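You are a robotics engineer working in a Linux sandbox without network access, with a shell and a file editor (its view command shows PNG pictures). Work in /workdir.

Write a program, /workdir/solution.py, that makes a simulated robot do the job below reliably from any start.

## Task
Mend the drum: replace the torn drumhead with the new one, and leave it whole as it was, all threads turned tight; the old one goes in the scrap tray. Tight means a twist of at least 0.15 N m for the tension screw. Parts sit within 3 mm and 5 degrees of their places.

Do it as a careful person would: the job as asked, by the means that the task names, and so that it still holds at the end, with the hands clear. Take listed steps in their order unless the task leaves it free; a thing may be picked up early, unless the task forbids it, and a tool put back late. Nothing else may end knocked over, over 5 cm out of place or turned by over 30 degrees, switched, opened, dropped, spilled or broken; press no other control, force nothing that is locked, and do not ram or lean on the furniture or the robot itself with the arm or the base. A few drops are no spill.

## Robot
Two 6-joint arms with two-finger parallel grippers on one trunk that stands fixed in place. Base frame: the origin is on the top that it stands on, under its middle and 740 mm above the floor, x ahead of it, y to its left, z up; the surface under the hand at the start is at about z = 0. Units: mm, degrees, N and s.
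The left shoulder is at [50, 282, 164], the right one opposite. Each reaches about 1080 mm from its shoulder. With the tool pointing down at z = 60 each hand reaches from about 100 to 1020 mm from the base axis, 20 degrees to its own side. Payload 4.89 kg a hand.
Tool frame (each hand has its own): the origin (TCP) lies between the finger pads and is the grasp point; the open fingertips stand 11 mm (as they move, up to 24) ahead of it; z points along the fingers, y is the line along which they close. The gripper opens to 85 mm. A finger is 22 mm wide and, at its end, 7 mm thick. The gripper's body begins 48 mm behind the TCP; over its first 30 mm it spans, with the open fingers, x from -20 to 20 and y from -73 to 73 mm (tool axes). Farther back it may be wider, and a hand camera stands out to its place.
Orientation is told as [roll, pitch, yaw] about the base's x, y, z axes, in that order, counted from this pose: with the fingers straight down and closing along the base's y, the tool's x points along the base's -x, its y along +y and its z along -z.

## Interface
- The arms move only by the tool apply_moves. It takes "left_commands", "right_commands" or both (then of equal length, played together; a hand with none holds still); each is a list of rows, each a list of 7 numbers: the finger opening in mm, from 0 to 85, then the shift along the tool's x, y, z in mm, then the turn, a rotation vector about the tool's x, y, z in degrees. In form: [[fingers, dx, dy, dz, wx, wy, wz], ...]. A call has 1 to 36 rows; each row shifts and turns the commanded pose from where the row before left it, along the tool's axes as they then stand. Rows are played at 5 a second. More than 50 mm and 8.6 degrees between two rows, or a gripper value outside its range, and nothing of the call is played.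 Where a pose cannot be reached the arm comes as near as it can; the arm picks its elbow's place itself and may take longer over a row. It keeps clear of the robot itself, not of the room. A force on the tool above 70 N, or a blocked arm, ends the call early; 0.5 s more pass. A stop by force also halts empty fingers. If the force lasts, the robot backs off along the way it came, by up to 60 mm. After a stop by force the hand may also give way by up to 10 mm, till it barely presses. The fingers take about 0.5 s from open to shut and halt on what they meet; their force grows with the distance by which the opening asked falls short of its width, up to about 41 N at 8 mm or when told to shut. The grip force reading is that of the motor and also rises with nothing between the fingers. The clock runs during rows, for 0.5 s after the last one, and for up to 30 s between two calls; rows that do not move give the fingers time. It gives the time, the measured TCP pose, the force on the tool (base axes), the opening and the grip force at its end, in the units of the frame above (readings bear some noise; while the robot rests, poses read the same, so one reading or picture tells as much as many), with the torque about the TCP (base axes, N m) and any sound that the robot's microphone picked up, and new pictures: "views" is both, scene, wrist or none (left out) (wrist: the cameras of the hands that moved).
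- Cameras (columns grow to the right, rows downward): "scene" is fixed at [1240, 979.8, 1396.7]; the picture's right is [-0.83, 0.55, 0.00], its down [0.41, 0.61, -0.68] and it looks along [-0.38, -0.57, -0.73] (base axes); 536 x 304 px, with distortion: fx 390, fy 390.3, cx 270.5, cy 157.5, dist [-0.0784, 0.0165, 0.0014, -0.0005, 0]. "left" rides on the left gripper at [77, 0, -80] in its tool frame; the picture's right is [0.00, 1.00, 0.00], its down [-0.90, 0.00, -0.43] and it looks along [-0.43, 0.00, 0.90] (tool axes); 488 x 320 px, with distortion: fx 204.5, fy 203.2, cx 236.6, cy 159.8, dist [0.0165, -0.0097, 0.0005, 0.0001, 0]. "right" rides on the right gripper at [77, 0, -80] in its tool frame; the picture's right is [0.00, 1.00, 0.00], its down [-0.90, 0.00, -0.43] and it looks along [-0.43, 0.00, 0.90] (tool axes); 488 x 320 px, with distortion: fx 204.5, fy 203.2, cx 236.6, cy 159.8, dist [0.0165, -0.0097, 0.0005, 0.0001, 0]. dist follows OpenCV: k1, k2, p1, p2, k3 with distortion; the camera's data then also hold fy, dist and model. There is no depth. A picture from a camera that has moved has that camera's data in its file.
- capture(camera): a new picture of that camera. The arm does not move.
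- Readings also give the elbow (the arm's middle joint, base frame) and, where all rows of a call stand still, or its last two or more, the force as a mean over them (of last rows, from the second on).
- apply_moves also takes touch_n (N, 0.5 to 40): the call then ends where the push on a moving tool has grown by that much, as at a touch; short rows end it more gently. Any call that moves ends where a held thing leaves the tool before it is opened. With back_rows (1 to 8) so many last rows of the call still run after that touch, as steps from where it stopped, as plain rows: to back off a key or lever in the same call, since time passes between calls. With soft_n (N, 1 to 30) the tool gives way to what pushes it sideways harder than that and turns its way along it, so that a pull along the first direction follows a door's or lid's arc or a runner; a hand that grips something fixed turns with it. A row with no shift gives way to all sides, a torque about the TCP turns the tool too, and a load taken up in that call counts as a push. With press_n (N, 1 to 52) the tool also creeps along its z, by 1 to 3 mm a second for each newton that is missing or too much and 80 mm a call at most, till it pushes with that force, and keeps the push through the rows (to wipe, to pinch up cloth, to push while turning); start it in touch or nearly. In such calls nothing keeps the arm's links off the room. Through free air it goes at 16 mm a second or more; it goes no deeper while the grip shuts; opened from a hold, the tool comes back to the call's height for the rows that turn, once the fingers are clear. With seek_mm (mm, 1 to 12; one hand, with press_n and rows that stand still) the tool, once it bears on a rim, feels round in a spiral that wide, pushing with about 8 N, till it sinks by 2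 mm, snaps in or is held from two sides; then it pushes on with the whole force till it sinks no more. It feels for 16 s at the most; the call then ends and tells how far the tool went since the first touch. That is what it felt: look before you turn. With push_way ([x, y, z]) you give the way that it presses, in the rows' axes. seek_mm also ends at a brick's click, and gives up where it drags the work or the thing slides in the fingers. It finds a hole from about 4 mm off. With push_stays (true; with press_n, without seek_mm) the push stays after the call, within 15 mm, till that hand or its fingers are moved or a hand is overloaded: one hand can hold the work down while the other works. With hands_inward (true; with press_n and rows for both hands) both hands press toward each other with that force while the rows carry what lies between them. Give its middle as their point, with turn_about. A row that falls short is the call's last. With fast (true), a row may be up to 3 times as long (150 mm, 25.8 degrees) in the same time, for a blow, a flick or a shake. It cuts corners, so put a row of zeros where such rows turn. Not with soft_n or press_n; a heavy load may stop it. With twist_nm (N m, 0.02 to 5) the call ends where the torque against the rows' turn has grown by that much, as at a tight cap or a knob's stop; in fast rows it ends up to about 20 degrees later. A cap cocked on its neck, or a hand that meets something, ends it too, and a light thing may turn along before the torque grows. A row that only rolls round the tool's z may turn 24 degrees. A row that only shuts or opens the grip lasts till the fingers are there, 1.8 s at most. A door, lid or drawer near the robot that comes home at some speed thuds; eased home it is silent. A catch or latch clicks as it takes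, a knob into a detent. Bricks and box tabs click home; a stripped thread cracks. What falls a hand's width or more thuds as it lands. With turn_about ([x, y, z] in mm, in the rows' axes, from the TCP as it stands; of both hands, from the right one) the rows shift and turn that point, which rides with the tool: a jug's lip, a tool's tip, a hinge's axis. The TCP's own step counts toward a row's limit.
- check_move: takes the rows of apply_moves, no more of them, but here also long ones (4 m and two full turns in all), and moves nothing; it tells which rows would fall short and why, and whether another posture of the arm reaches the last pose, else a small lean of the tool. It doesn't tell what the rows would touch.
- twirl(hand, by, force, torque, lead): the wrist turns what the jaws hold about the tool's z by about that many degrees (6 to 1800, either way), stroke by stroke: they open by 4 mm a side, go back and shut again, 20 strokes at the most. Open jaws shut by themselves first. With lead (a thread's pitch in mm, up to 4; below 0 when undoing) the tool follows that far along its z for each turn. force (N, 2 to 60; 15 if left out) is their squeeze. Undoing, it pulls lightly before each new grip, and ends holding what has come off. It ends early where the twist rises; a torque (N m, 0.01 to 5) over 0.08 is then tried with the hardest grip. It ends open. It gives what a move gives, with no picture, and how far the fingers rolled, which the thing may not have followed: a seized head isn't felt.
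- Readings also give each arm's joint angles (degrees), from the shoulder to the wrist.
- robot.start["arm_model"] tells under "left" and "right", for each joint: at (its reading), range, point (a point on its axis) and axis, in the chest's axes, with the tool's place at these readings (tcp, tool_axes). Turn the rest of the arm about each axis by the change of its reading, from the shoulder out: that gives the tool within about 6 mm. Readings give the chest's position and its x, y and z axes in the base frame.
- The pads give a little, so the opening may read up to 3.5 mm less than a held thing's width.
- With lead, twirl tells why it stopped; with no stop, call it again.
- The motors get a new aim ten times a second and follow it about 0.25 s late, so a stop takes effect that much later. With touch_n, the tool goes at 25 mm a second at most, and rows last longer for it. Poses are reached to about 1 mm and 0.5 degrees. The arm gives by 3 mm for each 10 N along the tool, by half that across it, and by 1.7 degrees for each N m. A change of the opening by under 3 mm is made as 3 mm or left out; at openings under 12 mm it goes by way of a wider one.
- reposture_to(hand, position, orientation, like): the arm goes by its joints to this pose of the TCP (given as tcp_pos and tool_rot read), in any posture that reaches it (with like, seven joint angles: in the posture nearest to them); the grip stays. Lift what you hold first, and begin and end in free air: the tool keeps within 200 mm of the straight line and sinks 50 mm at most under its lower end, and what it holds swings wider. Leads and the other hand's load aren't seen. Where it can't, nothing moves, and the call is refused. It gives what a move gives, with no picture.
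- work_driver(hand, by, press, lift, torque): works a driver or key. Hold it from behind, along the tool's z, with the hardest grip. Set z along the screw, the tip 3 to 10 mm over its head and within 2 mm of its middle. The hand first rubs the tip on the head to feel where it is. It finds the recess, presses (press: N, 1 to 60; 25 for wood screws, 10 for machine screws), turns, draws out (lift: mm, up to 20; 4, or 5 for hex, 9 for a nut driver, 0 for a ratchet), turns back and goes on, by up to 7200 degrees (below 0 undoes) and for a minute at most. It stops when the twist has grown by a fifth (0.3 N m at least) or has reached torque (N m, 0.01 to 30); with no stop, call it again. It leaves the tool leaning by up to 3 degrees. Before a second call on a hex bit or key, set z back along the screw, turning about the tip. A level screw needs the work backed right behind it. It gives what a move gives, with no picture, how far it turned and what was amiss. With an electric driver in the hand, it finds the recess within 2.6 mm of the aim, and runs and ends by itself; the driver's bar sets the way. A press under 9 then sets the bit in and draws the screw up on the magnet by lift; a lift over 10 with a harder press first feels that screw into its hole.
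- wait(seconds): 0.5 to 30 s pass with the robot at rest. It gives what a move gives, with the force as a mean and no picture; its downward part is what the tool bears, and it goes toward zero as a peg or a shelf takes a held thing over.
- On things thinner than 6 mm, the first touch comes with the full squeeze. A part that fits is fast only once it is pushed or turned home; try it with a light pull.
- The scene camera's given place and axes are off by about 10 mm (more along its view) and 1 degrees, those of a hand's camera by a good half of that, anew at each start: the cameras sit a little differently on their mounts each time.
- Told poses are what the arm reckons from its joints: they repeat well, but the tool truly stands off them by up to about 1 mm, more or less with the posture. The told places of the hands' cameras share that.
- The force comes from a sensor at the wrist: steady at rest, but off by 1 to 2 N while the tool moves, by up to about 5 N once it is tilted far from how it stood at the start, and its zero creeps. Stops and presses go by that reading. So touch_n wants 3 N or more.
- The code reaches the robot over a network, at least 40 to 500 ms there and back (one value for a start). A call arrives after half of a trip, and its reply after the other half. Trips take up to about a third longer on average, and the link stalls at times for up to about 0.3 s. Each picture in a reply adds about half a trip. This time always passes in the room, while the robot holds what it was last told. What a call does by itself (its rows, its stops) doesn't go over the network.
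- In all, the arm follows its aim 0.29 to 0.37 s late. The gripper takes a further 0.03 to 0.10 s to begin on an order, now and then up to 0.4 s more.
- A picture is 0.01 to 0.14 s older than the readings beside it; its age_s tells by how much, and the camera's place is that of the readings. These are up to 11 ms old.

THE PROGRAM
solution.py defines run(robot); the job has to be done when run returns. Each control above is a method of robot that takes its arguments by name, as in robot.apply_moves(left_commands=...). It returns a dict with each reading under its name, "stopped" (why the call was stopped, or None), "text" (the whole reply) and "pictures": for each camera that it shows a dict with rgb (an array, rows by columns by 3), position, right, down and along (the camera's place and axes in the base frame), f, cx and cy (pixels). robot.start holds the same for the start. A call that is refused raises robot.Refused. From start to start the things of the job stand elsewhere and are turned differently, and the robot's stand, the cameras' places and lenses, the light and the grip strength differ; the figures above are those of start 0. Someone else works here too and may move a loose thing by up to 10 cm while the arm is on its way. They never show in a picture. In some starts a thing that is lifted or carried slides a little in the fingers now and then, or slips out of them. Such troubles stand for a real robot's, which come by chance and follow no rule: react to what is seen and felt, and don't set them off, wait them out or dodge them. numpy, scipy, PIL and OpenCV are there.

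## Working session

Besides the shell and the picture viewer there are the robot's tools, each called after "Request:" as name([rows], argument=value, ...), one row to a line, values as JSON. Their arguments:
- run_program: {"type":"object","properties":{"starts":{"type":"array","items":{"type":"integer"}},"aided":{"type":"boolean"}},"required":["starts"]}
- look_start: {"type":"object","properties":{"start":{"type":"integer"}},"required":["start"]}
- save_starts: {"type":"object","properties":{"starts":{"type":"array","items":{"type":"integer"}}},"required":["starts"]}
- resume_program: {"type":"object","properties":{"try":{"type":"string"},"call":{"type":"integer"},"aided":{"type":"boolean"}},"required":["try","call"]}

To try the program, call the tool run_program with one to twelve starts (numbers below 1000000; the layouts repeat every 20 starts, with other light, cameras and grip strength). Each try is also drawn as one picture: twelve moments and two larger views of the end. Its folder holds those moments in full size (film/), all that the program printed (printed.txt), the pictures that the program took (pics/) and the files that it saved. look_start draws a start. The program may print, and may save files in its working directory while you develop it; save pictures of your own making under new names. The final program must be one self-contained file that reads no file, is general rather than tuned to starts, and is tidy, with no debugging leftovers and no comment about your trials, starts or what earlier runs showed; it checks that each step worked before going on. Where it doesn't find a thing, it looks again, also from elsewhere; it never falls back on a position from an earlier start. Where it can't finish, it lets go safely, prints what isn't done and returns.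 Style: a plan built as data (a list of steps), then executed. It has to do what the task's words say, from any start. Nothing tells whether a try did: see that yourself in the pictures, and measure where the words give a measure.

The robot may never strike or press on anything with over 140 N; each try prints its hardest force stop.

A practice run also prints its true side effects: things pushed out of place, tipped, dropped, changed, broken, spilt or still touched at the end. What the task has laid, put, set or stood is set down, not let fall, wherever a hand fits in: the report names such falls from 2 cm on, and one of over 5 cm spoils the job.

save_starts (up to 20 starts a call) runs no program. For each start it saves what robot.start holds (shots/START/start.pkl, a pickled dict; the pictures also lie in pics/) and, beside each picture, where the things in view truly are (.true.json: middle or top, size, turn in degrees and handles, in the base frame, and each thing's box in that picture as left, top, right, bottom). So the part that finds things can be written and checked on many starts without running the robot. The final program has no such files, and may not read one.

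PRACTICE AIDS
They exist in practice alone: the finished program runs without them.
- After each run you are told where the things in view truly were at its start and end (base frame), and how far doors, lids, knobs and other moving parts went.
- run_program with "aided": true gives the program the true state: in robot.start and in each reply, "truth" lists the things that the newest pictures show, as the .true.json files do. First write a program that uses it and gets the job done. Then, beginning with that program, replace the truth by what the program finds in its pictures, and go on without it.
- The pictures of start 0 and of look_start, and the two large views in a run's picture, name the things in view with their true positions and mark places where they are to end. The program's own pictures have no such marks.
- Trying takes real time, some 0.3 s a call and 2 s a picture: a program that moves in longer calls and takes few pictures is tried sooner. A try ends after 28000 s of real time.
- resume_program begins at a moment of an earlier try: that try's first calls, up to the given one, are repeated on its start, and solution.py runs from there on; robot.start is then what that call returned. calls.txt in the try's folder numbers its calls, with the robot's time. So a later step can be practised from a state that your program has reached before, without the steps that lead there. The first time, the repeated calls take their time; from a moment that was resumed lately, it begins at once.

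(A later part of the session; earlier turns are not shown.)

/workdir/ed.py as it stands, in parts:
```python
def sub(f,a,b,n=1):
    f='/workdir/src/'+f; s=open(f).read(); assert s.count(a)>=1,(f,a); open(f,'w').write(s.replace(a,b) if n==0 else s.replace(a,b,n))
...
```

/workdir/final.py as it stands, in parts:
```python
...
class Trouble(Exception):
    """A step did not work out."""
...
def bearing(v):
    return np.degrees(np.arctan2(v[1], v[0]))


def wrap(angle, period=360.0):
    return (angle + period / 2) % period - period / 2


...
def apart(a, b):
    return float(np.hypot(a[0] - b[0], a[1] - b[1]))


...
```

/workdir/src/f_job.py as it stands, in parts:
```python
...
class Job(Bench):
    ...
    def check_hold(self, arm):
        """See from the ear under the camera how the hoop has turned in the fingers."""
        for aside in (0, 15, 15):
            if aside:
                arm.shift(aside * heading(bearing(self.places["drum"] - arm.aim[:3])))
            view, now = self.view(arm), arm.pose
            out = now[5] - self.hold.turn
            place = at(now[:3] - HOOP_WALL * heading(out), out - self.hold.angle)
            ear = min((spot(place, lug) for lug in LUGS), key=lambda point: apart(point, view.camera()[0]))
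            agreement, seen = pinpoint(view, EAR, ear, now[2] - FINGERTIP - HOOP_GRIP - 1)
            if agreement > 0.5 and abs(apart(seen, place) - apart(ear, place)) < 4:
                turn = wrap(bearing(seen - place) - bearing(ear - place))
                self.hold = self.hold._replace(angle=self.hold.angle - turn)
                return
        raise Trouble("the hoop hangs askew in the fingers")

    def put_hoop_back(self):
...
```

```bash
cd /workdir && PYTHONPATH=$PYTHONPATH:dev python - <<'E'
from ed import *
sub('f_job.py','''        for aside in (0, 15, 15):
            if aside:
''','''        best = (0.0, 0.0)
        for aside in (0, 15, 15):
            if aside:
''')
sub('f_job.py','''            if agreement > 0.5 and abs(apart(seen, place) - apart(ear, place)) < 4:
                turn = wrap(bearing(seen - place) - bearing(ear - place))
                self.hold = self.hold._replace(angle=self.hold.angle - turn)
                return
        raise Trouble("the hoop hangs askew in the fingers")
''','''            if abs(apart(seen, place) - apart(ear, place)) < 4:
                best = max(best, (agreement, wrap(bearing(seen - place) - bearing(ear - place))))
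            if best[0] > 0.42:
                break
        if best[0] < 0.33:
            raise Trouble("the hoop hangs askew in the fingers")
        self.hold = self.hold._replace(angle=self.hold.angle - best[1])
''')
E
./mk.sh src/dev.py; cat src/e_bench.py; cat src/dev.py; cat /tmp/dry100.txt
```

```text
# ---------------------------------------------------------------- getting about and looking

TRAVEL_HEIGHT, LOAD_HEIGHT = 230.0, 138.0
CAMERA_OUT, CAMERA_UP = 77.0, 80.0
GUARD = 5.0
LOAD_MARGIN = 35.0
DETOURS = ((80, 0), (0, -80), (60, 80), (80, -80), (150, 80), (150, 180))
AGREES = {"drum": 0.48, "new head": 0.65, "stand": 0.5, "tray": 0.62, "hoop": 0.48, "old head": 0.5,
          "loose head": 0.55, "fallen screw": 0.44}


class Bench(Rig):
    """The robot together with what it has seen of the table."""

    def __init__(self, robot):
        super().__init__(robot)
        self.places = {}
        self.mounts = {arm: np.zeros(6) for arm in self.arms}

    def room(self, arm, p, load=None, other_at=None):
        """The least gap that an arm at a pose and its load (points in the tool's axes) leave to anything."""
        other = self.other(arm)
        body, beside = limbs(arm, p), limbs(other, other.home if other_at is None else other_at)
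        gaps = [room_around(body, self.places), room_between(body, beside)]
        if load is not None and body is not None:
            carried = np.c_[p[:3] + load @ axes(p).T, np.full(len(load), LOAD_MARGIN)]
            gaps += [off_leaflet(carried[:, :3], self.places["leaflet"]).min() - 15,
                     room_between(carried, beside), room_between(carried, body[UPPER_ARM])]
        return min(gaps)

    def aloft(self, arm, p, load=None):
        """The pose at travelling height over a pose; a load is kept low. Room for the arm goes before either."""
        heights = TRAVEL_HEIGHT - np.array([0, 15, 30])
        if load is not None:
            heights = LOAD_HEIGHT - (load @ axes(p)[2]).min() + np.array([0, 20, 40, 65])
        choices = [raised(p, max(p[2], height)) for height in heights]
        return max(choices, key=lambda choice: min(self.room(arm, choice, load), 12.0))

    def drawn_clear(self, arm, p, load):
        """The pose aloft over a pose, drawn aside if the load has too little room there."""
        above = self.aloft(arm, p, load)
        if self.room(arm, above, load) > 5:
            return above
        choices = [above + np.r_[far * heading(angle), 0, 0, 0] for far in (20, 45) for angle in range(0, 360, 45)]
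        return max(choices, key=lambda choice: min(self.room(arm, choice, load), 8.0))

    def upright_room(self, arm, point, z):
        p = pose(at(point, z), arm.mid_yaw(point))
        return min(self.room(arm, p), self.room(arm, self.aloft(arm, p)))

    def nearest_hand(self, point):
        def ease(arm):
            return min(self.upright_room(arm, point, TRAVEL_HEIGHT), 20.0) - 0.01 * apart(point, arm.base)

        return max(self.arms, key=ease)

    def way(self, arm, start, end, load=None, other_at=None):
        """The corners of a clear way from above one pose to above another, or None."""
        def room(*corners):
            poses = [p for a, b in zip(corners, corners[1:]) for p in between(a, b, 45.0, 20.0)]
            return min(self.room(arm, p, load, other_at) for p in poses)

        start, end = self.aloft(arm, start, load), self.aloft(arm, end, load)
        enough = min(15.0, room(start, start), room(end, end)) - 2
        middle = (start + end) / 2
        back, aside = heading(bearing(arm.base - middle[:3])), heading(bearing(end - start) + 90)
        detours = [rise * UP + pull * back for rise, pull in DETOURS]
        if load is not None:
            detours = [by * aside for by in (60, -60, 130, -130)] + detours
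        ways = [[start, end]] + [[start, middle + np.r_[detour, 0, 0, 0], end] for detour in detours]
        outward = np.array([0, -60 * arm.side, 40, 0, 0, 0])
        ways += [[start, start + outward, end], [start, end + outward, end]]
        rooms = []
        for corners in ways:
            rooms.append(room(*corners))
            if rooms[-1] >= enough:
                break
        return ways[np.argmax(rooms)] if max(rooms) >= 0 else None

    def travel(self, arm, target, grip=None):
        """Take a hand up and across until it stands over a target, clear of all that is on the table."""
        way = self.way(arm, arm.aim, target, arm.load, self.other(arm).aim)
        if way is None:
            raise Trouble(f"the {arm.name} arm has no clear way")
        if grip is not None and arm.aim[2] < way[0][2] - 1:
            arm.go(way[0])
        if not arm.go(*way, grip=grip):
            raise Trouble(f"the {arm.name} arm was stopped on its way")
        arm.trust_readings()

    def stow(self, arm):
        if np.abs(arm.aim - arm.home).max() > 20:
            self.travel(arm, arm.home)

    def approach(self, arm, target, grip=None):
        """Travel to a target and come down to it, stopping at any touch."""
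        self.travel(arm, target, grip)
        if not arm.go(target, touch_n=GUARD):
            raise Trouble(f"the {arm.name} hand met something on its way down")
        arm.settle(target)

    def view(self, arm):
        return View(self.robot.capture(camera=arm.name)["pictures"][arm.name], self.mounts[arm])

    def look(self, arm, point, height, yaw=None, aside=0.0):
        """A picture from about that height with a point amid what the fingers leave free, or that far aside."""
        self.stow(self.other(arm))
        yaw = arm.aim[5] if yaw is None else yaw
        ahead = CAMERA_OUT - (height + CAMERA_UP - point[2]) * np.tan(np.radians(10))
        back = bearing(arm.base - point)
        shifts = [np.zeros(3)] + [far * heading(back + angle) for far in (30, 70, 130) for angle in (0, 180, 90, -90)]
        choices = [(shift, 28) for shift in shifts[:9]] + [(shift, 12) for shift in shifts]
        for (shift, margin), turn in itertools.product(choices, (0, 45, -45, 90, -90, 135, -135, 180)):
            offset = turned([0, 0, yaw + turn]) @ [ahead, aside, 0] + shift
            viewpoint = arm.fit(pose(at(point, height) + offset, yaw + turn))
            clear = self.room(arm, viewpoint, arm.load) > 12
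            clear = clear and room_by_leaflet(limbs(arm, viewpoint)[UPPER_ARM], self.places) > margin
            if clear and self.way(arm, arm.aim, viewpoint, arm.load):
                self.travel(arm, viewpoint)
                return self.view(arm)
        raise NoView(f"the {arm.name} hand cannot get a view")

    def find(self, arm, name, shape, yaw=None):
        """Measure where a thing is, looking from higher up and from other sides if need be. Gives the picture."""
        top = shape.points[:, 2].max()
        span = np.linalg.norm(shape.points[:, :2], axis=1).max()
        yaw = arm.aim[5] if yaw is None else yaw
        misses = 0
        for _ in range(7):
            known = self.places[name]
            height = max(TRAVEL_HEIGHT, top + 2.4 * span - CAMERA_UP) + 120 * (misses % 2)
            view = self.look(arm, at(known, top), height, yaw + 70 * (misses // 2))
            fit = search(view, shape, known, 150)
            if merit(fit) < AGREES[name]:
                misses += 1
                continue
            self.places[name], misses = fit[2], 0
            if apart(fit[2], known) < 20 and view.picture["position"][2] < height + CAMERA_UP + 20:
                return view
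        raise Trouble(f"the {name} was not found")

    def look_around(self, point, above):
        """Slanting pictures of a point from four sides."""
        arm = self.nearest_hand(point)
        yaws = arm.mid_yaw(point) + np.array([-135, -45, 45, 135])
        yaws = yaws if arm.aim[5] < yaws.mean() else yaws[::-1]
        return [self.look(arm, point, point[2] + above, yaw, 0.3 * above) for yaw in yaws]

# ---- development hooks
import pickle, time, traceback
TRUTH={}
class Spy:
    def __init__(s,robot):
        s.r=robot; s.start=robot.start; s.Refused=robot.Refused; s.n=0; s.last=robot.start; s.note(robot.start); s.log=open('log.txt','w'); s.k=0
    def note(s,r):
        new={}
        for t in r.get('truth') or []:
            if 'centre' in t: new.setdefault(t['name'],[]).append(t)
        TRUTH.update(new)
    def say(s,*a): print(*a,file=s.log,flush=True)
    def apply_moves(s,**k):
        L=s.last=s.r.apply_moves(**k); s.n+=1
        ex=[l.replace('the force on the tool changed by as much as was asked','TOUCH').split('; the commanded')[0][:200] for l in L['text'].split('\n') if not l.startswith(('left_','right_','chest','time')) and 'joints allow' not in l and 'so far' not in l]
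        for h in('left','right'):
            if h+'_commands' in k:
                s.say(f"#{s.n} t={L['time_s']} {h[0]}",L[h+'_tcp_pos'],L[h+'_tool_rot'],'F',L.get(h+'_mean force',L[h+'_contact_force']),'T',L[h+'_torque'],'o',L[h+'_opening'],L[h+'_grasp_force'],{a:b for a,b in k.items() if 'commands' not in a} or '',*[('!! ' if 'TOUCH' not in e and 'torque grew' not in e else '')+e for e in ex])
        return L
    def capture(s,camera):
        r=s.r.capture(camera=camera); s.n+=1; s.note(r); s.pic=r
        return r
def r1(a): return np.round(np.asarray(a,float),1).tolist()
_view=Bench.view
def view(self,arm):
    v=_view(self,arm); S=self.robot; name=f'v{S.n:04d}{arm.name[0]}'
    state={k:getattr(self,k,None) for k in('screws','tops','tip','patch','hole_of','hoop','old_head','new_head','places')}
    pickle.dump(dict(pic=v.picture,truth=S.pic.get('truth'),mount=v.mount.copy(),state=state,aim=arm.aim,pose=arm.pose,step=getattr(S,'step','')),open(name+'.pkl','wb'))
    S.say(f'#{S.n} view',name,[(t['name'].split()[-1][-4:] if 'head' not in t['name'] else t['name'][:3],t['centre'],t['yaw'],t['tilt']) for t in S.pic.get('truth') or [] if 'centre' in t and 'leaf' not in t['name'] and t['name']!='drumhead stand'])
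    return v
Bench.view=view
_search=search
def search(view,shape,near,reach,lift=0.0):
    f=_search(view,shape,near,reach,lift)
    if reach in(8,10,150): SPY.say('   fit',reach,round(f[0],2),round(f[1],2),r1(f[2]),'was',r1(near))
    return f
_pin=pinpoint
def pinpoint(view,shape,near,lift=0.0):
    f=_pin(view,shape,near,lift); SPY.say('   pin',len(shape.points),round(f[0],2),r1(f[1][:2]),'off',r1(f[1][:2]-near[:2])); return f
_cal=calibrate
def calibrate(views,marks,starts):
    r=_cal(views,marks,starts); SPY.say('   calibrated',round(r,2),r1(views[0].mount),len(starts)); return r
_pc=plan_clasp
def plan_clasp(*a,**k):
    r=_pc(*a,**k); SPY.say('   clasp',r[0],r[1],list(r[2].values())); return r
_cp=Job.choose_pick
def cp(self,k,head,way,up):
    arm,p=_cp(self,k,head,way,up); SPY.say('   PICK',r1(head),round(way),posture(up),arm.name,tuple(p),'room',round(self.picking_room(arm,head,way,p,self.top_edges(head[2]-5)),1)); return arm,p
Job.choose_pick=cp
_is=Job.inspect_screw
def ins(self,brass):
    r=_is(self,brass); SPY.say('   INSPECT',r1(brass),'->',round(r[0],2),*([r1(r[1]),round(r[2]),posture(r[3])] if len(r)>1 else []),'TRUE',fallen(SPY.pic.get('truth'))); return r
Job.inspect_screw=ins
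def posture(s): return {LYING_SCREW:'lying',UPENDED_SCREW:'upended',STANDING_SCREW:'standing'}[s]
def fallen(truth): return [(t['centre'],t['yaw'],t['tilt']) for t in truth or [] if 'screw' in t['name'] and 'stand' not in t['name'] and 'centre' in t and (t['tilt']>12 or min(abs(t['centre'][2]-z) for z in(41,94,99))>3)]
_ftip=Job.find_tip
def ftip(self,*a):
    t=_ftip(self,*a); SPY.say('   TIP',None if t is None else (r1(t),round(lean_of(t)))); return t
Job.find_tip=ftip
_attempt=attempt
def attempt(job,name,action,*a):
    S=job.robot; S.step=name; S.say('== STEP',name,'call',S.n,{k:r1(v) for k,v in job.places.items()} if 'reach' in name else '')
    pickle.dump(dict(n=S.n,state={k:(getattr(v,'name',v) if k=='holder' else v) for k,v in job.__dict__.items() if k not in('robot','reply','left','right','arms','mounts','failed_picks','hold')},mounts=[job.mounts[x] for x in job.arms]),open('state_'+name.replace(' ','_')+'.pkl','wb'))
    def act(job,*a):
        try: action(job,*a)
        except Exception as e: S.say('!! TROUBLE',repr(e)); raise
    return _attempt(job,name,act,*a)
_run=run
def run(robot):
    global SPY
    SPY=Spy(robot); t0=time.process_time()
    try: _run(SPY)
    except Exception: traceback.print_exc(); SPY.say('!! CRASH',traceback.format_exc())
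    print('time',SPY.last['time_s'],'calls',SPY.n,'cpu',round(time.process_time()-t0))
_locate=Job.locate
def centre_of(lie): return at(lie[0],lie[1])+turned([*lie[2],0])@[0,0,10.5]
def true_hoop(): return [(t['centre'],t['yaw'],t['tilt']) for t in TRUTH.get('drum hoop',[])]
def locate(self,name,shapes,scene):
    sh,lie=_locate(self,name,shapes,scene); SPY.say('   LOCATED',name,'upturned' if sh is UPTURNED_HOOP else '',r1(centre_of(lie)),'yaw',round(lie[0][2]),'tilt',r1(lie[2]),round(np.hypot(*lie[2])),'TRUE',true_hoop()); return sh,lie
Job.locate=locate
_bl=best_lie
def best_lie(views,shape,starts):
    r=_bl(views,shape,starts); SPY.say('   lie',len(shape.points),round(r[0],2),r1(centre_of(r[1])),r1(r[1][2])); return r
_lh=Job.lift_hoop
def lh(self,arm,hold,*st):
    SPY.say('   HOLD',arm.name,tuple(hold),'pose',r1(self.hoop_pose(arm,hold,*st)),'patch',r1(self.patch),'aside',r1(self.clearing_shift(st))); return _lh(self,arm,hold,*st)
Job.lift_hoop=lh
0.100  ok shift 80 hoop [577.0, -134.0] 
```

```bash
cd /workdir && cat src/c_vision.py src/d_shapes.py
```

```text
# ---------------------------------------------------------------- seeing

FINGER_ROW = 178


class Shape:
    """The edges of a thing as points with their directions, and the round walls that hide some.

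    A wall is the middle of its foot, its axis, its radius and its height.
    """

    def __init__(self, points=(), tangents=(), walls=(), period=0.0):
        self.points = np.reshape(points, (-1, 3)).astype(float)
        self.tangents = np.reshape(tangents, (-1, 3)).astype(float)
        self.walls = np.reshape(walls, (-1, 8)).astype(float)
        self.period = period

    def __add__(self, other):
        return Shape(np.vstack([self.points, other.points]), np.vstack([self.tangents, other.tangents]),
                     np.vstack([self.walls, other.walls]), max(self.period, other.period))

    def put(self, place, lift=0.0, tilt=LEVEL):
        rot, shift = turned([*tilt, 0]) @ turned([0, 0, place[2]]), at(place, lift)
        walls = np.hstack([self.walls[:, :3] @ rot.T + shift, self.walls[:, 3:6] @ rot.T, self.walls[:, 6:]])
        return Shape(self.points @ rot.T + shift, self.tangents @ rot.T, walls, self.period)

    def repeating(self, period):
        return Shape(self.points, self.tangents, self.walls, period)


def ring(radius, z, count=None):
    angles = np.linspace(0, 360, count or int(np.clip(1.3 * radius, 16, 64)), endpoint=False)
    return Shape(z * UP + radius * heading(angles), heading(angles + 90))


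def wall(radius, low, high):
    return Shape(walls=[0, 0, low, *UP, radius, high - low])


def line(a, b, step=8.0):
    a, b = np.array(a, float), np.array(b, float)
    length = np.linalg.norm(b - a)
    share = np.linspace(2.5 / length, 1 - 2.5 / length, int(length / step) + 2)[:, None]
    return Shape(a + share * (b - a), np.tile((b - a) / length, (len(share), 1)))


def oblong(half_x, half_y, z):
    corners = [(half_x * i, half_y * j, z) for i, j in ((1, 1), (-1, 1), (-1, -1), (1, -1))]
    return sum((line(corners[k - 1], corners[k]) for k in range(4)), Shape())


class View:
    """One picture of a hand's camera. `mount` corrects the camera's told place and axes."""

    def __init__(self, picture, mount):
        self.picture, self.mount = picture, mount
        self.rgb = cv2.GaussianBlur(picture["rgb"].astype(np.float32), (0, 0), 0.7)
        self.slopes = [cv2.Sobel(self.rgb, cv2.CV_32F, *d, scale=1 / 8) for d in ((1, 0), (0, 1))]
        self.faint = 1.5 + 0.03 * float(np.median(self.rgb[:FINGER_ROW]))
        self.blind, self.walls = np.zeros(self.rgb.shape[:2], np.uint8), Shape().walls

    def camera(self, mount=None):
        mount = self.mount if mount is None else mount
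        told = np.array([self.picture[k] for k in ("right", "down", "along")], float)
        return np.array(self.picture["position"], float) + mount[:3] @ told, turned(mount[3:]) @ told

    def project(self, points, mount=None):
        """Pixels of points in the base frame; far outside the picture for what the lens does not take in."""
        position, rot = self.camera(mount)
        local = (points - position) @ rot.T
        x, y = np.moveaxis(local[..., :2] / np.maximum(local[..., 2:], 1e-3), -1, 0)
        r2 = np.minimum(x * x + y * y, 2.5)
        k1, k2, p1, p2, k3 = self.picture.get("dist", np.zeros(5))
        radial = 1 + r2 * (k1 + r2 * (k2 + r2 * k3))
        u = x * radial + 2 * p1 * x * y + p2 * (r2 + 2 * x * x)
        v = y * radial + 2 * p2 * x * y + p1 * (r2 + 2 * y * y)
        pixels = np.stack([self.picture["f"] * u + self.picture["cx"],
                           self.picture.get("fy", self.picture["f"]) * v + self.picture["cy"]], axis=-1)
        return np.where(r2[..., None] < 2.5, pixels, -1e3)

    def covers(self, pixels, margin=3):
        u, v = pixels[..., 0], pixels[..., 1]
        inside = (u > margin) & (u < self.rgb.shape[1] - 1 - margin) & (v > margin) & (v < FINGER_ROW)
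        return inside & (self.blind[(inside * v + 0.5).astype(int), (inside * u + 0.5).astype(int)] == 0)

    def outline(self, clouds):
        """Which pixels lie within the outline of one of some clouds of points."""
        mask = np.zeros_like(self.blind)
        for pixels in map(self.project, clouds):
            pixels = np.round(pixels[pixels[:, 0] > -1e3]).astype(np.int32)
            if len(pixels):
                cv2.fillConvexPoly(mask, cv2.convexHull(pixels), 1)
        return mask

    def behind(self, scene):
        """This picture, knowing of the walls in a scene that hide other things."""
        view = View(self.picture, self.mount)
        view.walls = scene.walls
        return view

    def without(self, scene, clouds):
        """This picture, blind to the edges of a scene and to all within some clouds of points."""
        view = self.behind(scene)
        ends = np.stack([self.project(scene.points + by * scene.tangents) for by in (-5, 5)], axis=1)
        ends = np.round(ends[view.unhidden(scene.points) & (ends > -1e3).all(axis=(1, 2))]).astype(np.int32)
        view.blind = cv2.polylines(self.outline(clouds), list(ends), False, 1, 3)
        view.slopes = [slope * (view.blind == 0)[..., None] for slope in self.slopes]
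        return view

    def unhidden(self, points, walls=()):
        """Which points are not behind a wall."""
        ray = self.camera()[0] - points
        ray /= np.linalg.norm(ray, axis=-1, keepdims=True)
        free = np.ones(points.shape[:-1], bool)
        for foot, axis, (radius, height) in (np.split(row, [3, 6]) for row in (*self.walls, *walls)):
            d = points - foot
            z, climb = d @ axis, ray @ axis
            a, b = np.maximum(1 - climb**2, 1e-9), (d * ray).sum(-1) - z * climb
            square = b * b - a * ((d * d).sum(-1) - z * z - radius**2)
            for sign in (-1, 1):
                far = (-b + sign * np.sqrt(np.maximum(square, 0))) / a
                free &= ~((square > 0) & (far > 0.55) & (np.abs(z + far * climb - height / 2) < height / 2))
        return free

    def sees(self, shape):
        return self.unhidden(shape.points, shape.walls) & self.covers(self.project(shape.points))

    def edges(self, shape, chosen):
        """How strongly the picture changes across and along the shape's edges, in units of a faint edge."""
        pixels = self.project(shape.points[chosen])
        along = self.project(shape.points[chosen] + shape.tangents[chosen]) - pixels
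        along /= np.maximum(np.linalg.norm(along, axis=1, keepdims=True), 1e-6)
        gx, gy = (cv2.remap(s, pixels[None].astype(np.float32), None, cv2.INTER_CUBIC)[0] for s in self.slopes)
        across = ((gx * along[:, 1:] - gy * along[:, :1]) ** 2).mean(1)
        lengthwise = ((gx * along[:, :1] + gy * along[:, 1:]) ** 2).mean(1)
        return across / self.faint**2, lengthwise / self.faint**2

    def from_above(self, xs, ys, z):
        """The picture as if it showed the plane at height z, and which part of that plane it covers."""
        pixels = self.project(np.stack(np.broadcast_arrays(xs[:, None], ys[None], float(z)), axis=-1))
        flat = cv2.remap(self.rgb, pixels.astype(np.float32), None, cv2.INTER_LINEAR, borderMode=cv2.BORDER_REPLICATE)
        return flat, self.covers(pixels)


def guesses(view, shape, near, reach, count=4):
    """The places within reach of a given one at which a shape's edges fit a picture best."""
    cell = 2.5 if reach < 200 else 3.5
    span = np.linalg.norm(shape.points[:, :2], axis=1).max()
    pad = int(span / cell) + 2
    xs, ys = (np.arange(a - reach - pad * cell, a + reach + pad * cell, cell) for a in near[:2])
    fields = {}
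    for z in set(shape.points[:, 2]):
        flat, covered = view.from_above(xs, ys, z)
        gx, gy = (cv2.Sobel(flat, cv2.CV_32F, *d, scale=1 / 8) for d in ((0, 1), (1, 0)))
        xx, yy, xy = (gx * gx).mean(2), (gy * gy).mean(2), (gx * gy).mean(2)
        weight = covered / (xx + yy + view.faint**2)
        fields[z] = ((yy - xx) * weight).astype(np.float32), (-2 * xy * weight).astype(np.float32), covered
    size = len(xs) - 2 * pad, len(ys) - 2 * pad
    best, best_yaw = np.zeros(size), np.zeros(size)
    for yaw in near[2] - shape.period / 2 + np.arange(0, max(shape.period, 1), np.degrees(1.6 * cell / span)):
        spun = shape.put([0, 0, yaw])
        doubled = 2 * np.arctan2(spun.tangents[:, 1], spun.tangents[:, 0])
        total, seen = np.zeros(size, np.float32), np.zeros(size, np.float32)
        for (i, j), z, angle in zip(np.round(spun.points[:, :2] / cell).astype(int) + pad, shape.points[:, 2], doubled):
            cosine, sine, covered = (f[i:i + size[0], j:j + size[1]] for f in fields[z])
            total += float(np.cos(angle)) * cosine + float(np.sin(angle)) * sine
            seen += covered
        score = total / np.maximum(seen, 0.7 * len(doubled))
        best_yaw[score > best] = yaw
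        best = np.maximum(best, score)
    peaks = np.argwhere((best == ndimage.maximum_filter(best, 9)) & (best > 0.1))
    peaks = sorted(peaks, key=lambda ij: -best[tuple(ij)])[:count]
    return [np.array([xs[i + pad], ys[j + pad], best_yaw[i, j]]) for i, j in peaks]


def edge_forms(view, points):
    """For each point of the room a matrix F: a line through it in the direction t runs along an edge by t F t."""
    gx, gy = view.slopes
    weight = 1 / ((gx * gx + gy * gy).mean(2) + view.faint**2)
    pixels = view.project(points).astype(np.float32)
    seen = view.covers(pixels) & view.unhidden(points)
    cosine, sine = (cv2.remap(cv2.GaussianBlur(field.mean(2) * weight, (0, 0), 1.5), pixels, None, cv2.INTER_LINEAR)
                    * seen for field in (gy * gy - gx * gx, -2 * gx * gy))
    position, rot = view.camera()
    local = (points - position) @ rot.T
    right, down = (np.moveaxis(rot[i] - local[..., i:i + 1] / local[..., 2:] * rot[2], -1, 0) for i in range(2))
    return right[:, None] * (cosine * right + sine * down) + down[:, None] * (sine * right - cosine * down)


def buried(points, walls, depth):
    """Which points lie deeper than that in the table, or within or under upright walls."""
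    inside = points[..., 2] < -depth
    for x, y, z, *_, radius, height in walls:
        within = np.hypot(points[..., 0] - x, points[..., 1] - y) < radius - depth
        inside |= within & (points[..., 2] < z + height - depth)
    return inside


def lying_guesses(views, rings, near, count=12):
    """The ways (place, lift, tilt) in which large rings fit several pictures best, at any height and tilt."""
    cell, pad, size = 6.0, 16, (51, 51, 22)
    corner = at(near, 0) - cell * (np.array([size[0] // 2, size[1] // 2, 0]) + pad)
    grid = corner + cell * np.stack(np.indices(np.add(size, 2 * pad)), axis=-1)
    forms = sum(edge_forms(view, grid.reshape(len(grid), -1, 3)) for view in views).reshape(3, 3, *grid.shape[:3])
    forms[:, :, buried(grid, views[0].walls, cell)] = -len(views) * np.eye(3)[..., None]
    upper = np.triu_indices(3)
    forms = forms[upper].astype(np.float32)
    tilts = [slope * heading(way)[:2] for slope in range(0, 91, 7)
             for way in np.linspace(0, 360, 1 + int(50 * np.sin(np.radians(slope))), endpoint=False)]
    found = []
    for tilt in tilts:
        spun, score = rings.put([0, 0, 0], 0, tilt), np.zeros(size, np.float32)
        for (i, j, k), tangent in zip(np.round(spun.points / cell).astype(int) + pad, spun.tangents):
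            for weight, form in zip((np.outer(tangent, tangent) * (2 - np.eye(3)))[upper].tolist(), forms):
                score += weight * form[i:i + size[0], j:j + size[1], k:k + size[2]]
        found.append((score.max(), grid[tuple(np.add(np.unravel_index(score.argmax(), size), pad))], tilt))
    found.sort(key=lambda guess: -guess[0])
    return [(at(point, 0), point[2], tilt) for _, point, tilt in found[:count]]


def match(views, shape, place, lift=0.0, tilt=LEVEL):
    """How well a shape at a place agrees with pictures (0 to 1), and the share of it that they cover."""
    placed = shape.put(place, lift, tilt)
    scores, covered = [], np.zeros(len(shape.points), bool)
    for view in views:
        chosen = view.sees(placed)
        covered |= view.covers(view.project(placed.points))
        if chosen.any():
            across, lengthwise = view.edges(placed, chosen)
            scores.append((across - lengthwise) / (across + lengthwise + 1))
    return (float(np.concatenate(scores).mean()) if scores else 0.0), float(covered.mean())


def refine(views, shape, place, lift=0.0, tilt=LEVEL, free_lift=False, free_tilt=False):
    """Slide a shape onto the edges in the pictures. Gives its place, its lift and its tilt."""
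    state = np.array([*place, lift, *tilt], float)
    free = [0, 1] + [2] * (shape.period > 0) + [3] * free_lift + [4, 5] * free_tilt
    swing = np.degrees(1 / np.linalg.norm(shape.points[:, :2], axis=1).max())
    unit = np.array([1.0, 1.0, swing, 2.0, 2 * swing, 2 * swing])[free]
    for reach in (4.0, 4.0) * free_tilt + (2.0, 0.6):
        chosen = [(view, view.sees(shape.put(state, state[3], state[4:]))) for view in views]
        chosen = [(view, mask) for view, mask in chosen if mask.any()]

        def misfit(change):
            trial = state.copy()
            trial[free] += change * unit
            placed = shape.put(trial, trial[3], trial[4:])
            return -sum(np.log1p(view.edges(placed, mask)[0]).sum() for view, mask in chosen)

        corners = reach * np.vstack([np.zeros(len(free)), np.eye(len(free))])
        options = dict(initial_simplex=corners, xatol=0.03, fatol=1.0, maxfev=100 * max(len(free), 3))
        state[free] += optimize.minimize(misfit, corners[0], method="Nelder-Mead", options=options).x * unit
    return state[:3], state[3], state[4:]


def merit(fit):
    return fit[0] * min(fit[1] / 0.6, 1.0)


def best_lie(views, shape, starts):
    """Slide a shape onto the edges from several starts (place, lift, tilt). Gives the best agreement, and that lie."""
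    def agreement(lie):
        return merit(match(views, shape, *lie)) - buried(shape.put(*lie).points, views[0].walls, 3.0).mean()

    lie = max((refine(views, shape, *start, True, True) for start in starts), key=agreement)
    return agreement(lie), lie


def search(view, shape, near, reach, lift=0.0):
    """The best fit of a shape in a picture within reach of a place: (agreement, share covered, place)."""
    found = [(0.0, 0.0, near)]
    for guess in guesses(view, shape.put([0, 0, 0], lift), near, reach):
        place = refine([view], shape, guess, lift)[0]
        found.append((*match([view], shape, place, lift), place))
    return max(found, key=merit)


def pinpoint(view, shape, near, lift=0.0):
    """The best fit of a small shape within a few mm of a point: (agreement, place)."""
    places = [refine([view], shape, at(near, 0) + offset, lift)[0] for offset in ROUND_ABOUT]
    return max(((np.prod(match([view], shape, place, lift)), place) for place in places), key=BY_SCORE)


def calibrate(views, marks, starts):
    """Find how a camera sits on its mount. Gives the typical miss in pixels.

    A mark is (shape, height); starts[v, m] is about where picture v shows mark m.
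    """
    mount, heights = views[0].mount, np.array([z for _, z in marks], float)
    for loss in ("soft_l1", "soft_l1", "cauchy"):
        seen = []
        for (v, m), start in starts.items():
            shape, z = marks[m]
            if match([views[v]], shape, start, z)[1] == 1:
                place = refine([views[v]], shape, start, z)[0]
                if match([views[v]], shape, place, z)[0] > 0.5:
                    seen.append((v, m, place, views[v].project(at(place, z))))
        spots = np.array([np.median([place[:2] for _, m, place, _ in seen if m == mark] or [(0, 0)], axis=0)
                          for mark in range(len(marks))])

        def errors(x):
            points = np.c_[x[6:].reshape(-1, 2), heights]
            pixels = [view.project(points, x[:6]) for view in views]
            return np.concatenate([pixels[v][m] - pixel for v, m, _, pixel in seen] + [x[:3] / 30, x[3:6] / 3])

        solution = optimize.least_squares(errors, np.r_[mount, spots.ravel()], loss=loss, f_scale=0.3, max_nfev=40)
        mount[:], spots = solution.x[:6], solution.x[6:].reshape(-1, 2)
        starts = {(v, m): at(spots[m], 0) for v in range(len(views)) for _, m, _, _ in seen}
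    return float(np.median(np.abs(solution.fun))) if len(seen) >= 14 else np.inf


# ---------------------------------------------------------------- what the things look like

LUGS = 96.0 * heading(90.0 * np.arange(4))
HOLES = np.array([[x, 0.0, 0.0] for x in (-70.0, -23.3, 23.3, 70.0)])
HOOP_WALL = 82.0
SCREW_LENGTH = 67.0
SCREW_TOP, LOOSE_TOP, PARKED_TOP = 127.0, 133.5, 75.0
TUBE_TOP, LUG_TOP, EAR_TOP, TRAY_TOP = 45.0, 72.0, 97.0, 27.0
RIM_ON_DRUM, RIM_ON_STAND, RIM_IN_TRAY, HOOP_ON_DRUM, SKIN = 83.0, 31.0, 5.0, 92.0, 19.0


def several(shape, spots, lift=0.0):
    return sum((shape.put(at(point, 0), lift) for point in spots), Shape())


SCREW = ring(12, 0, count=24) + wall(12, -14, 0)
ROUND_SCREW = ring(15, 1) + ring(15, -15) + ring(9, -32)
ROUND_TUBE = ring(12, TUBE_TOP) + ring(12, 3)
TUBE = ring(3.9, 0, count=12) + ring(10.25, 0, count=20)
EAR = ring(8.7, 5, count=20) + ring(4.6, 5, count=12)
LUG = ring(4.7, 0, count=16) + ring(7.6, 0, count=20)
LUG_TOPS = several(LUG, LUGS, LUG_TOP)
TIP_END = np.linspace(110, 250, 9)
TIP = (Shape(2.4 * heading(TIP_END) + 2 * UP, heading(TIP_END + 90))
       + line((0, 2.4, 0), (0, 2.4, 20), 3) + line((0, -2.4, 0), (0, -2.4, 20), 3))
SCREW_OUTLINE = (((-7, 4, 0), (-7, 14, 0)), ((-8, 12.2, 0), (8, 12.2, 0)), ((7, 5, 0), (7, 14, 0)),
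                 ((6, 5.5, -3), (24, 5.5, -3)), ((22, 2.4, -6), (43, 2.4, -6)), ((40, 2.4, -10), (60, 2.4, -10)))
LYING_SCREW = sum((line(*np.multiply(ends, [1, side, 1]), 3) for ends in SCREW_OUTLINE for side in (1, -1)),
                  Shape(period=360))
UPENDED_SCREW = ring(12.2, 7, count=24) + ring(12.2, -7, count=24) + ring(5.5, 23, count=12) + wall(12, -7, 7)
STANDING_SCREW = ring(12, 7, count=24) + wall(11.5, -7, 7)
DOT = ring(20.5, SKIN, count=48)
HEAD = ring(78.5, SKIN - 1) + ring(85, 6) + wall(78, 0, SKIN - 1) + wall(84.5, 0, 6)
SHELL = ring(76, 100) + ring(70, 100) + wall(75, 0, 100)
HOOP_RINGS = ring(84.3, 21) + ring(80, 21) + wall(84, 0, 21)
HOOP = (HOOP_RINGS + several(EAR, LUGS)).repeating(90)
BAND = sum((ring(radius, z, count=36) for radius in (80, 84.3) for z in (0, 21)), wall(HOOP_WALL, 0, 21))
LOOSE_HOOP = (BAND + several(EAR, LUGS)).repeating(90)
UPTURNED_HOOP = (BAND + several(EAR, LUGS, 16)).repeating(90)
LARGE_RINGS = ring(HOOP_WALL, 0, count=20) + ring(HOOP_WALL, 21, count=20).put([0, 0, 9])
PLATE = oblong(95.3, 25.3, 3).repeating(180)
POST = ring(44, RIM_ON_STAND + SKIN)
TRAY = oblong(102.3, 102.3, TRAY_TOP).repeating(90)
LEAFLET_FOOT = line((96, -210, 2), (96, 210, 2))
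LEAFLET = LEAFLET_FOOT + line((97, 210, 2), (1, 210, 170), 4) + line((97, -210, 2), (1, -210, 170), 4)
ROUND_LEAFLET = sum((oblong(96 - 11 * n, 214, 33 * n).put([-7 * n, 0, 0]) for n in range(9)), Shape())
MARKS = {
    "drum": [(SCREW, SCREW_TOP, lug) for lug in LUGS],
    "stand": [(TUBE, TUBE_TOP, hole) for hole in HOLES],
    "new head": [(DOT.put([0, 0, 0], -SKIN), RIM_ON_STAND + SKIN, np.zeros(3))],
}


def find_leaflet(views):
    """The place of the leaflet that stands between the arms: first lines that may be its foot, then its sides."""
    def agreement(place, shape=LEAFLET):
        return np.prod(match(views, shape, place))

    y = np.mean([view.picture["position"][1] for view in views]) / 2
    grid = np.array([[(x, y, yaw) for x in np.arange(130.0, 280.0, 2)] for yaw in np.arange(-8.0, 8.1)])
    scores = np.array([[agreement(place, LEAFLET_FOOT) for place in row] for row in grid])
    peaks = scores == ndimage.maximum_filter(scores, 3)
    places = []
    for foot in grid[peaks][np.argsort(-scores[peaks])[:5]]:
        place = max((foot + shift * heading(foot[2] + 90) for shift in np.arange(-400, 400, 2)), key=agreement)
        places.append(refine(views, LEAFLET.repeating(360), place)[0])
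    return max(places, key=agreement)


def which_lies(views, shapes, start):
    """Which of some large round shapes lies near a start (place, lift, tilt): (agreement, shape, its lie)."""
    place, lift, tilt = refine(views, BAND, *start, True, True)
    turns = itertools.product(shapes, (at(place, yaw) for yaw in range(-45, 45, 3)))
    shape, place = max(turns, key=lambda turn: match(views, *turn, lift, tilt))
    lie = refine(views, shape, place, lift, tilt, True, True)
    return match(views, shape, *lie)[0], shape, lie


def screw_head(view, near, top, within):
    """The middle of an upright screw's head close to a point, or None if the picture shows none."""
    agreement, place = pinpoint(view, SCREW, near, top)
    return place if agreement > 0.6 and apart(place, near) < within else None


def screw_in_hole(view, hole, top, bare, lift):
    """Whether a picture shows a screw's head over a hole rather than the bare hole."""
    agreement, place = pinpoint(view, SCREW, hole, top)
    return agreement > max(0.55, pinpoint(view, bare, hole, lift)[0]) and apart(place, hole) < 7


def fallen_screw(views, shape, brass):
    """How a screw in some posture has its head at a spot of brass: (agreement, head, direction, posture)."""
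    def agreement(lie):
        return match(views, shape, *lie)[0] * (np.linalg.norm(at(*lie) - at(brass, z)) < reach + 10)

    z, reach = (brass[2] + 45, 25) if shape is STANDING_SCREW else (brass[2] + 4, 12)
    starts = [at(brass + offset, yaw) for offset in ROUND_ABOUT[:7] for yaw in np.arange(0, max(shape.period, 1), 3)]
    starts = sorted(starts, key=lambda start: -agreement((start, z)))[:8]
    starts += [start for view in views for start in guesses(view, shape.put([0, 0, 0], z), at(brass, 0), reach)]
    place, lift = max((refine(views, shape, start, z, free_lift=True)[:2] for start in starts), key=agreement)
    return agreement((place, lift)), at(place, max(lift, brass[2] - 3)), place[2], shape


def brass_in(view, known):
    """Which pixels of a picture show brass, leaving out those round things given as clouds of points."""
    rgb = view.rgb[:FINGER_ROW] + 3
    coolness = rgb[..., 2] / rgb[..., 0]
    on_table = (coolness > np.percentile(coolness, 60)) & (coolness < np.percentile(coolness, 90))
    grey = np.median((rgb / rgb[..., 1:2])[on_table], axis=0)
    hue, saturation, value = np.moveaxis(cv2.cvtColor(rgb / grey, cv2.COLOR_RGB2HSV), -1, 0)
    gleam = (hue > 52) & (hue < 110) & (saturation > 0.15) & (value > 200)
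    brass = gleam | (hue > 30) & (hue < 70) & (saturation > 0.5)
    return (brass & (view.outline(known)[:FINGER_ROW] == 0)).astype(np.float32)


def brass_spots(views, floors, known):
    """Where two pictures or more show brass on the table or on a round floor (place, radius, height), best first."""
    grid = np.stack(np.meshgrid(np.arange(60.0, 740.0, 3), np.arange(-620.0, 620.0, 3), 10.0), axis=-1)[:, :, 0]
    for place, radius, height in floors:
        grid[np.linalg.norm(grid[..., :2] - place[:2], axis=-1) < radius, 2] += height
    shares = [cv2.remap(brass_in(view, known), view.project(grid).astype(np.float32), None, cv2.INTER_LINEAR)
              for view in views]
    second, best = np.sort(ndimage.gaussian_filter(shares, (0, 2.5, 2.5)), axis=0)[-2:]
    score = second * (1 + best)
    peaks = (score == ndimage.maximum_filter(score, 15)) & (second > 0.08)
    return grid[peaks][np.argsort(-score[peaks])]


def gaps_on_table(point, places):
    """How far a point of the table is from each thing's footprint, the arms' feet and the table's edges."""
    def box(place, half_x, half_y):
        local = np.abs(turned([0, 0, -place[2]]) @ at(point[:2] - place[:2], 0))[:2] - [half_x, half_y]
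        return np.linalg.norm(np.maximum(local, 0)) + min(local.max(), 0)

    return {
        "drum": apart(point, places["drum"]) - 104,
        "new head": apart(point, places["new head"]) - 127,
        "stand": box(places["stand"], 95, 25),
        "tray": box(places["tray"], 103, 103),
        "leaflet": box(places["leaflet"], 96, 210),
        "arms": apart([point[0], abs(point[1])], [60, 420]) - 100,
        "edges": min(720 - point[0], 590 - abs(point[1] - places["leaflet"][1])),
    }
```

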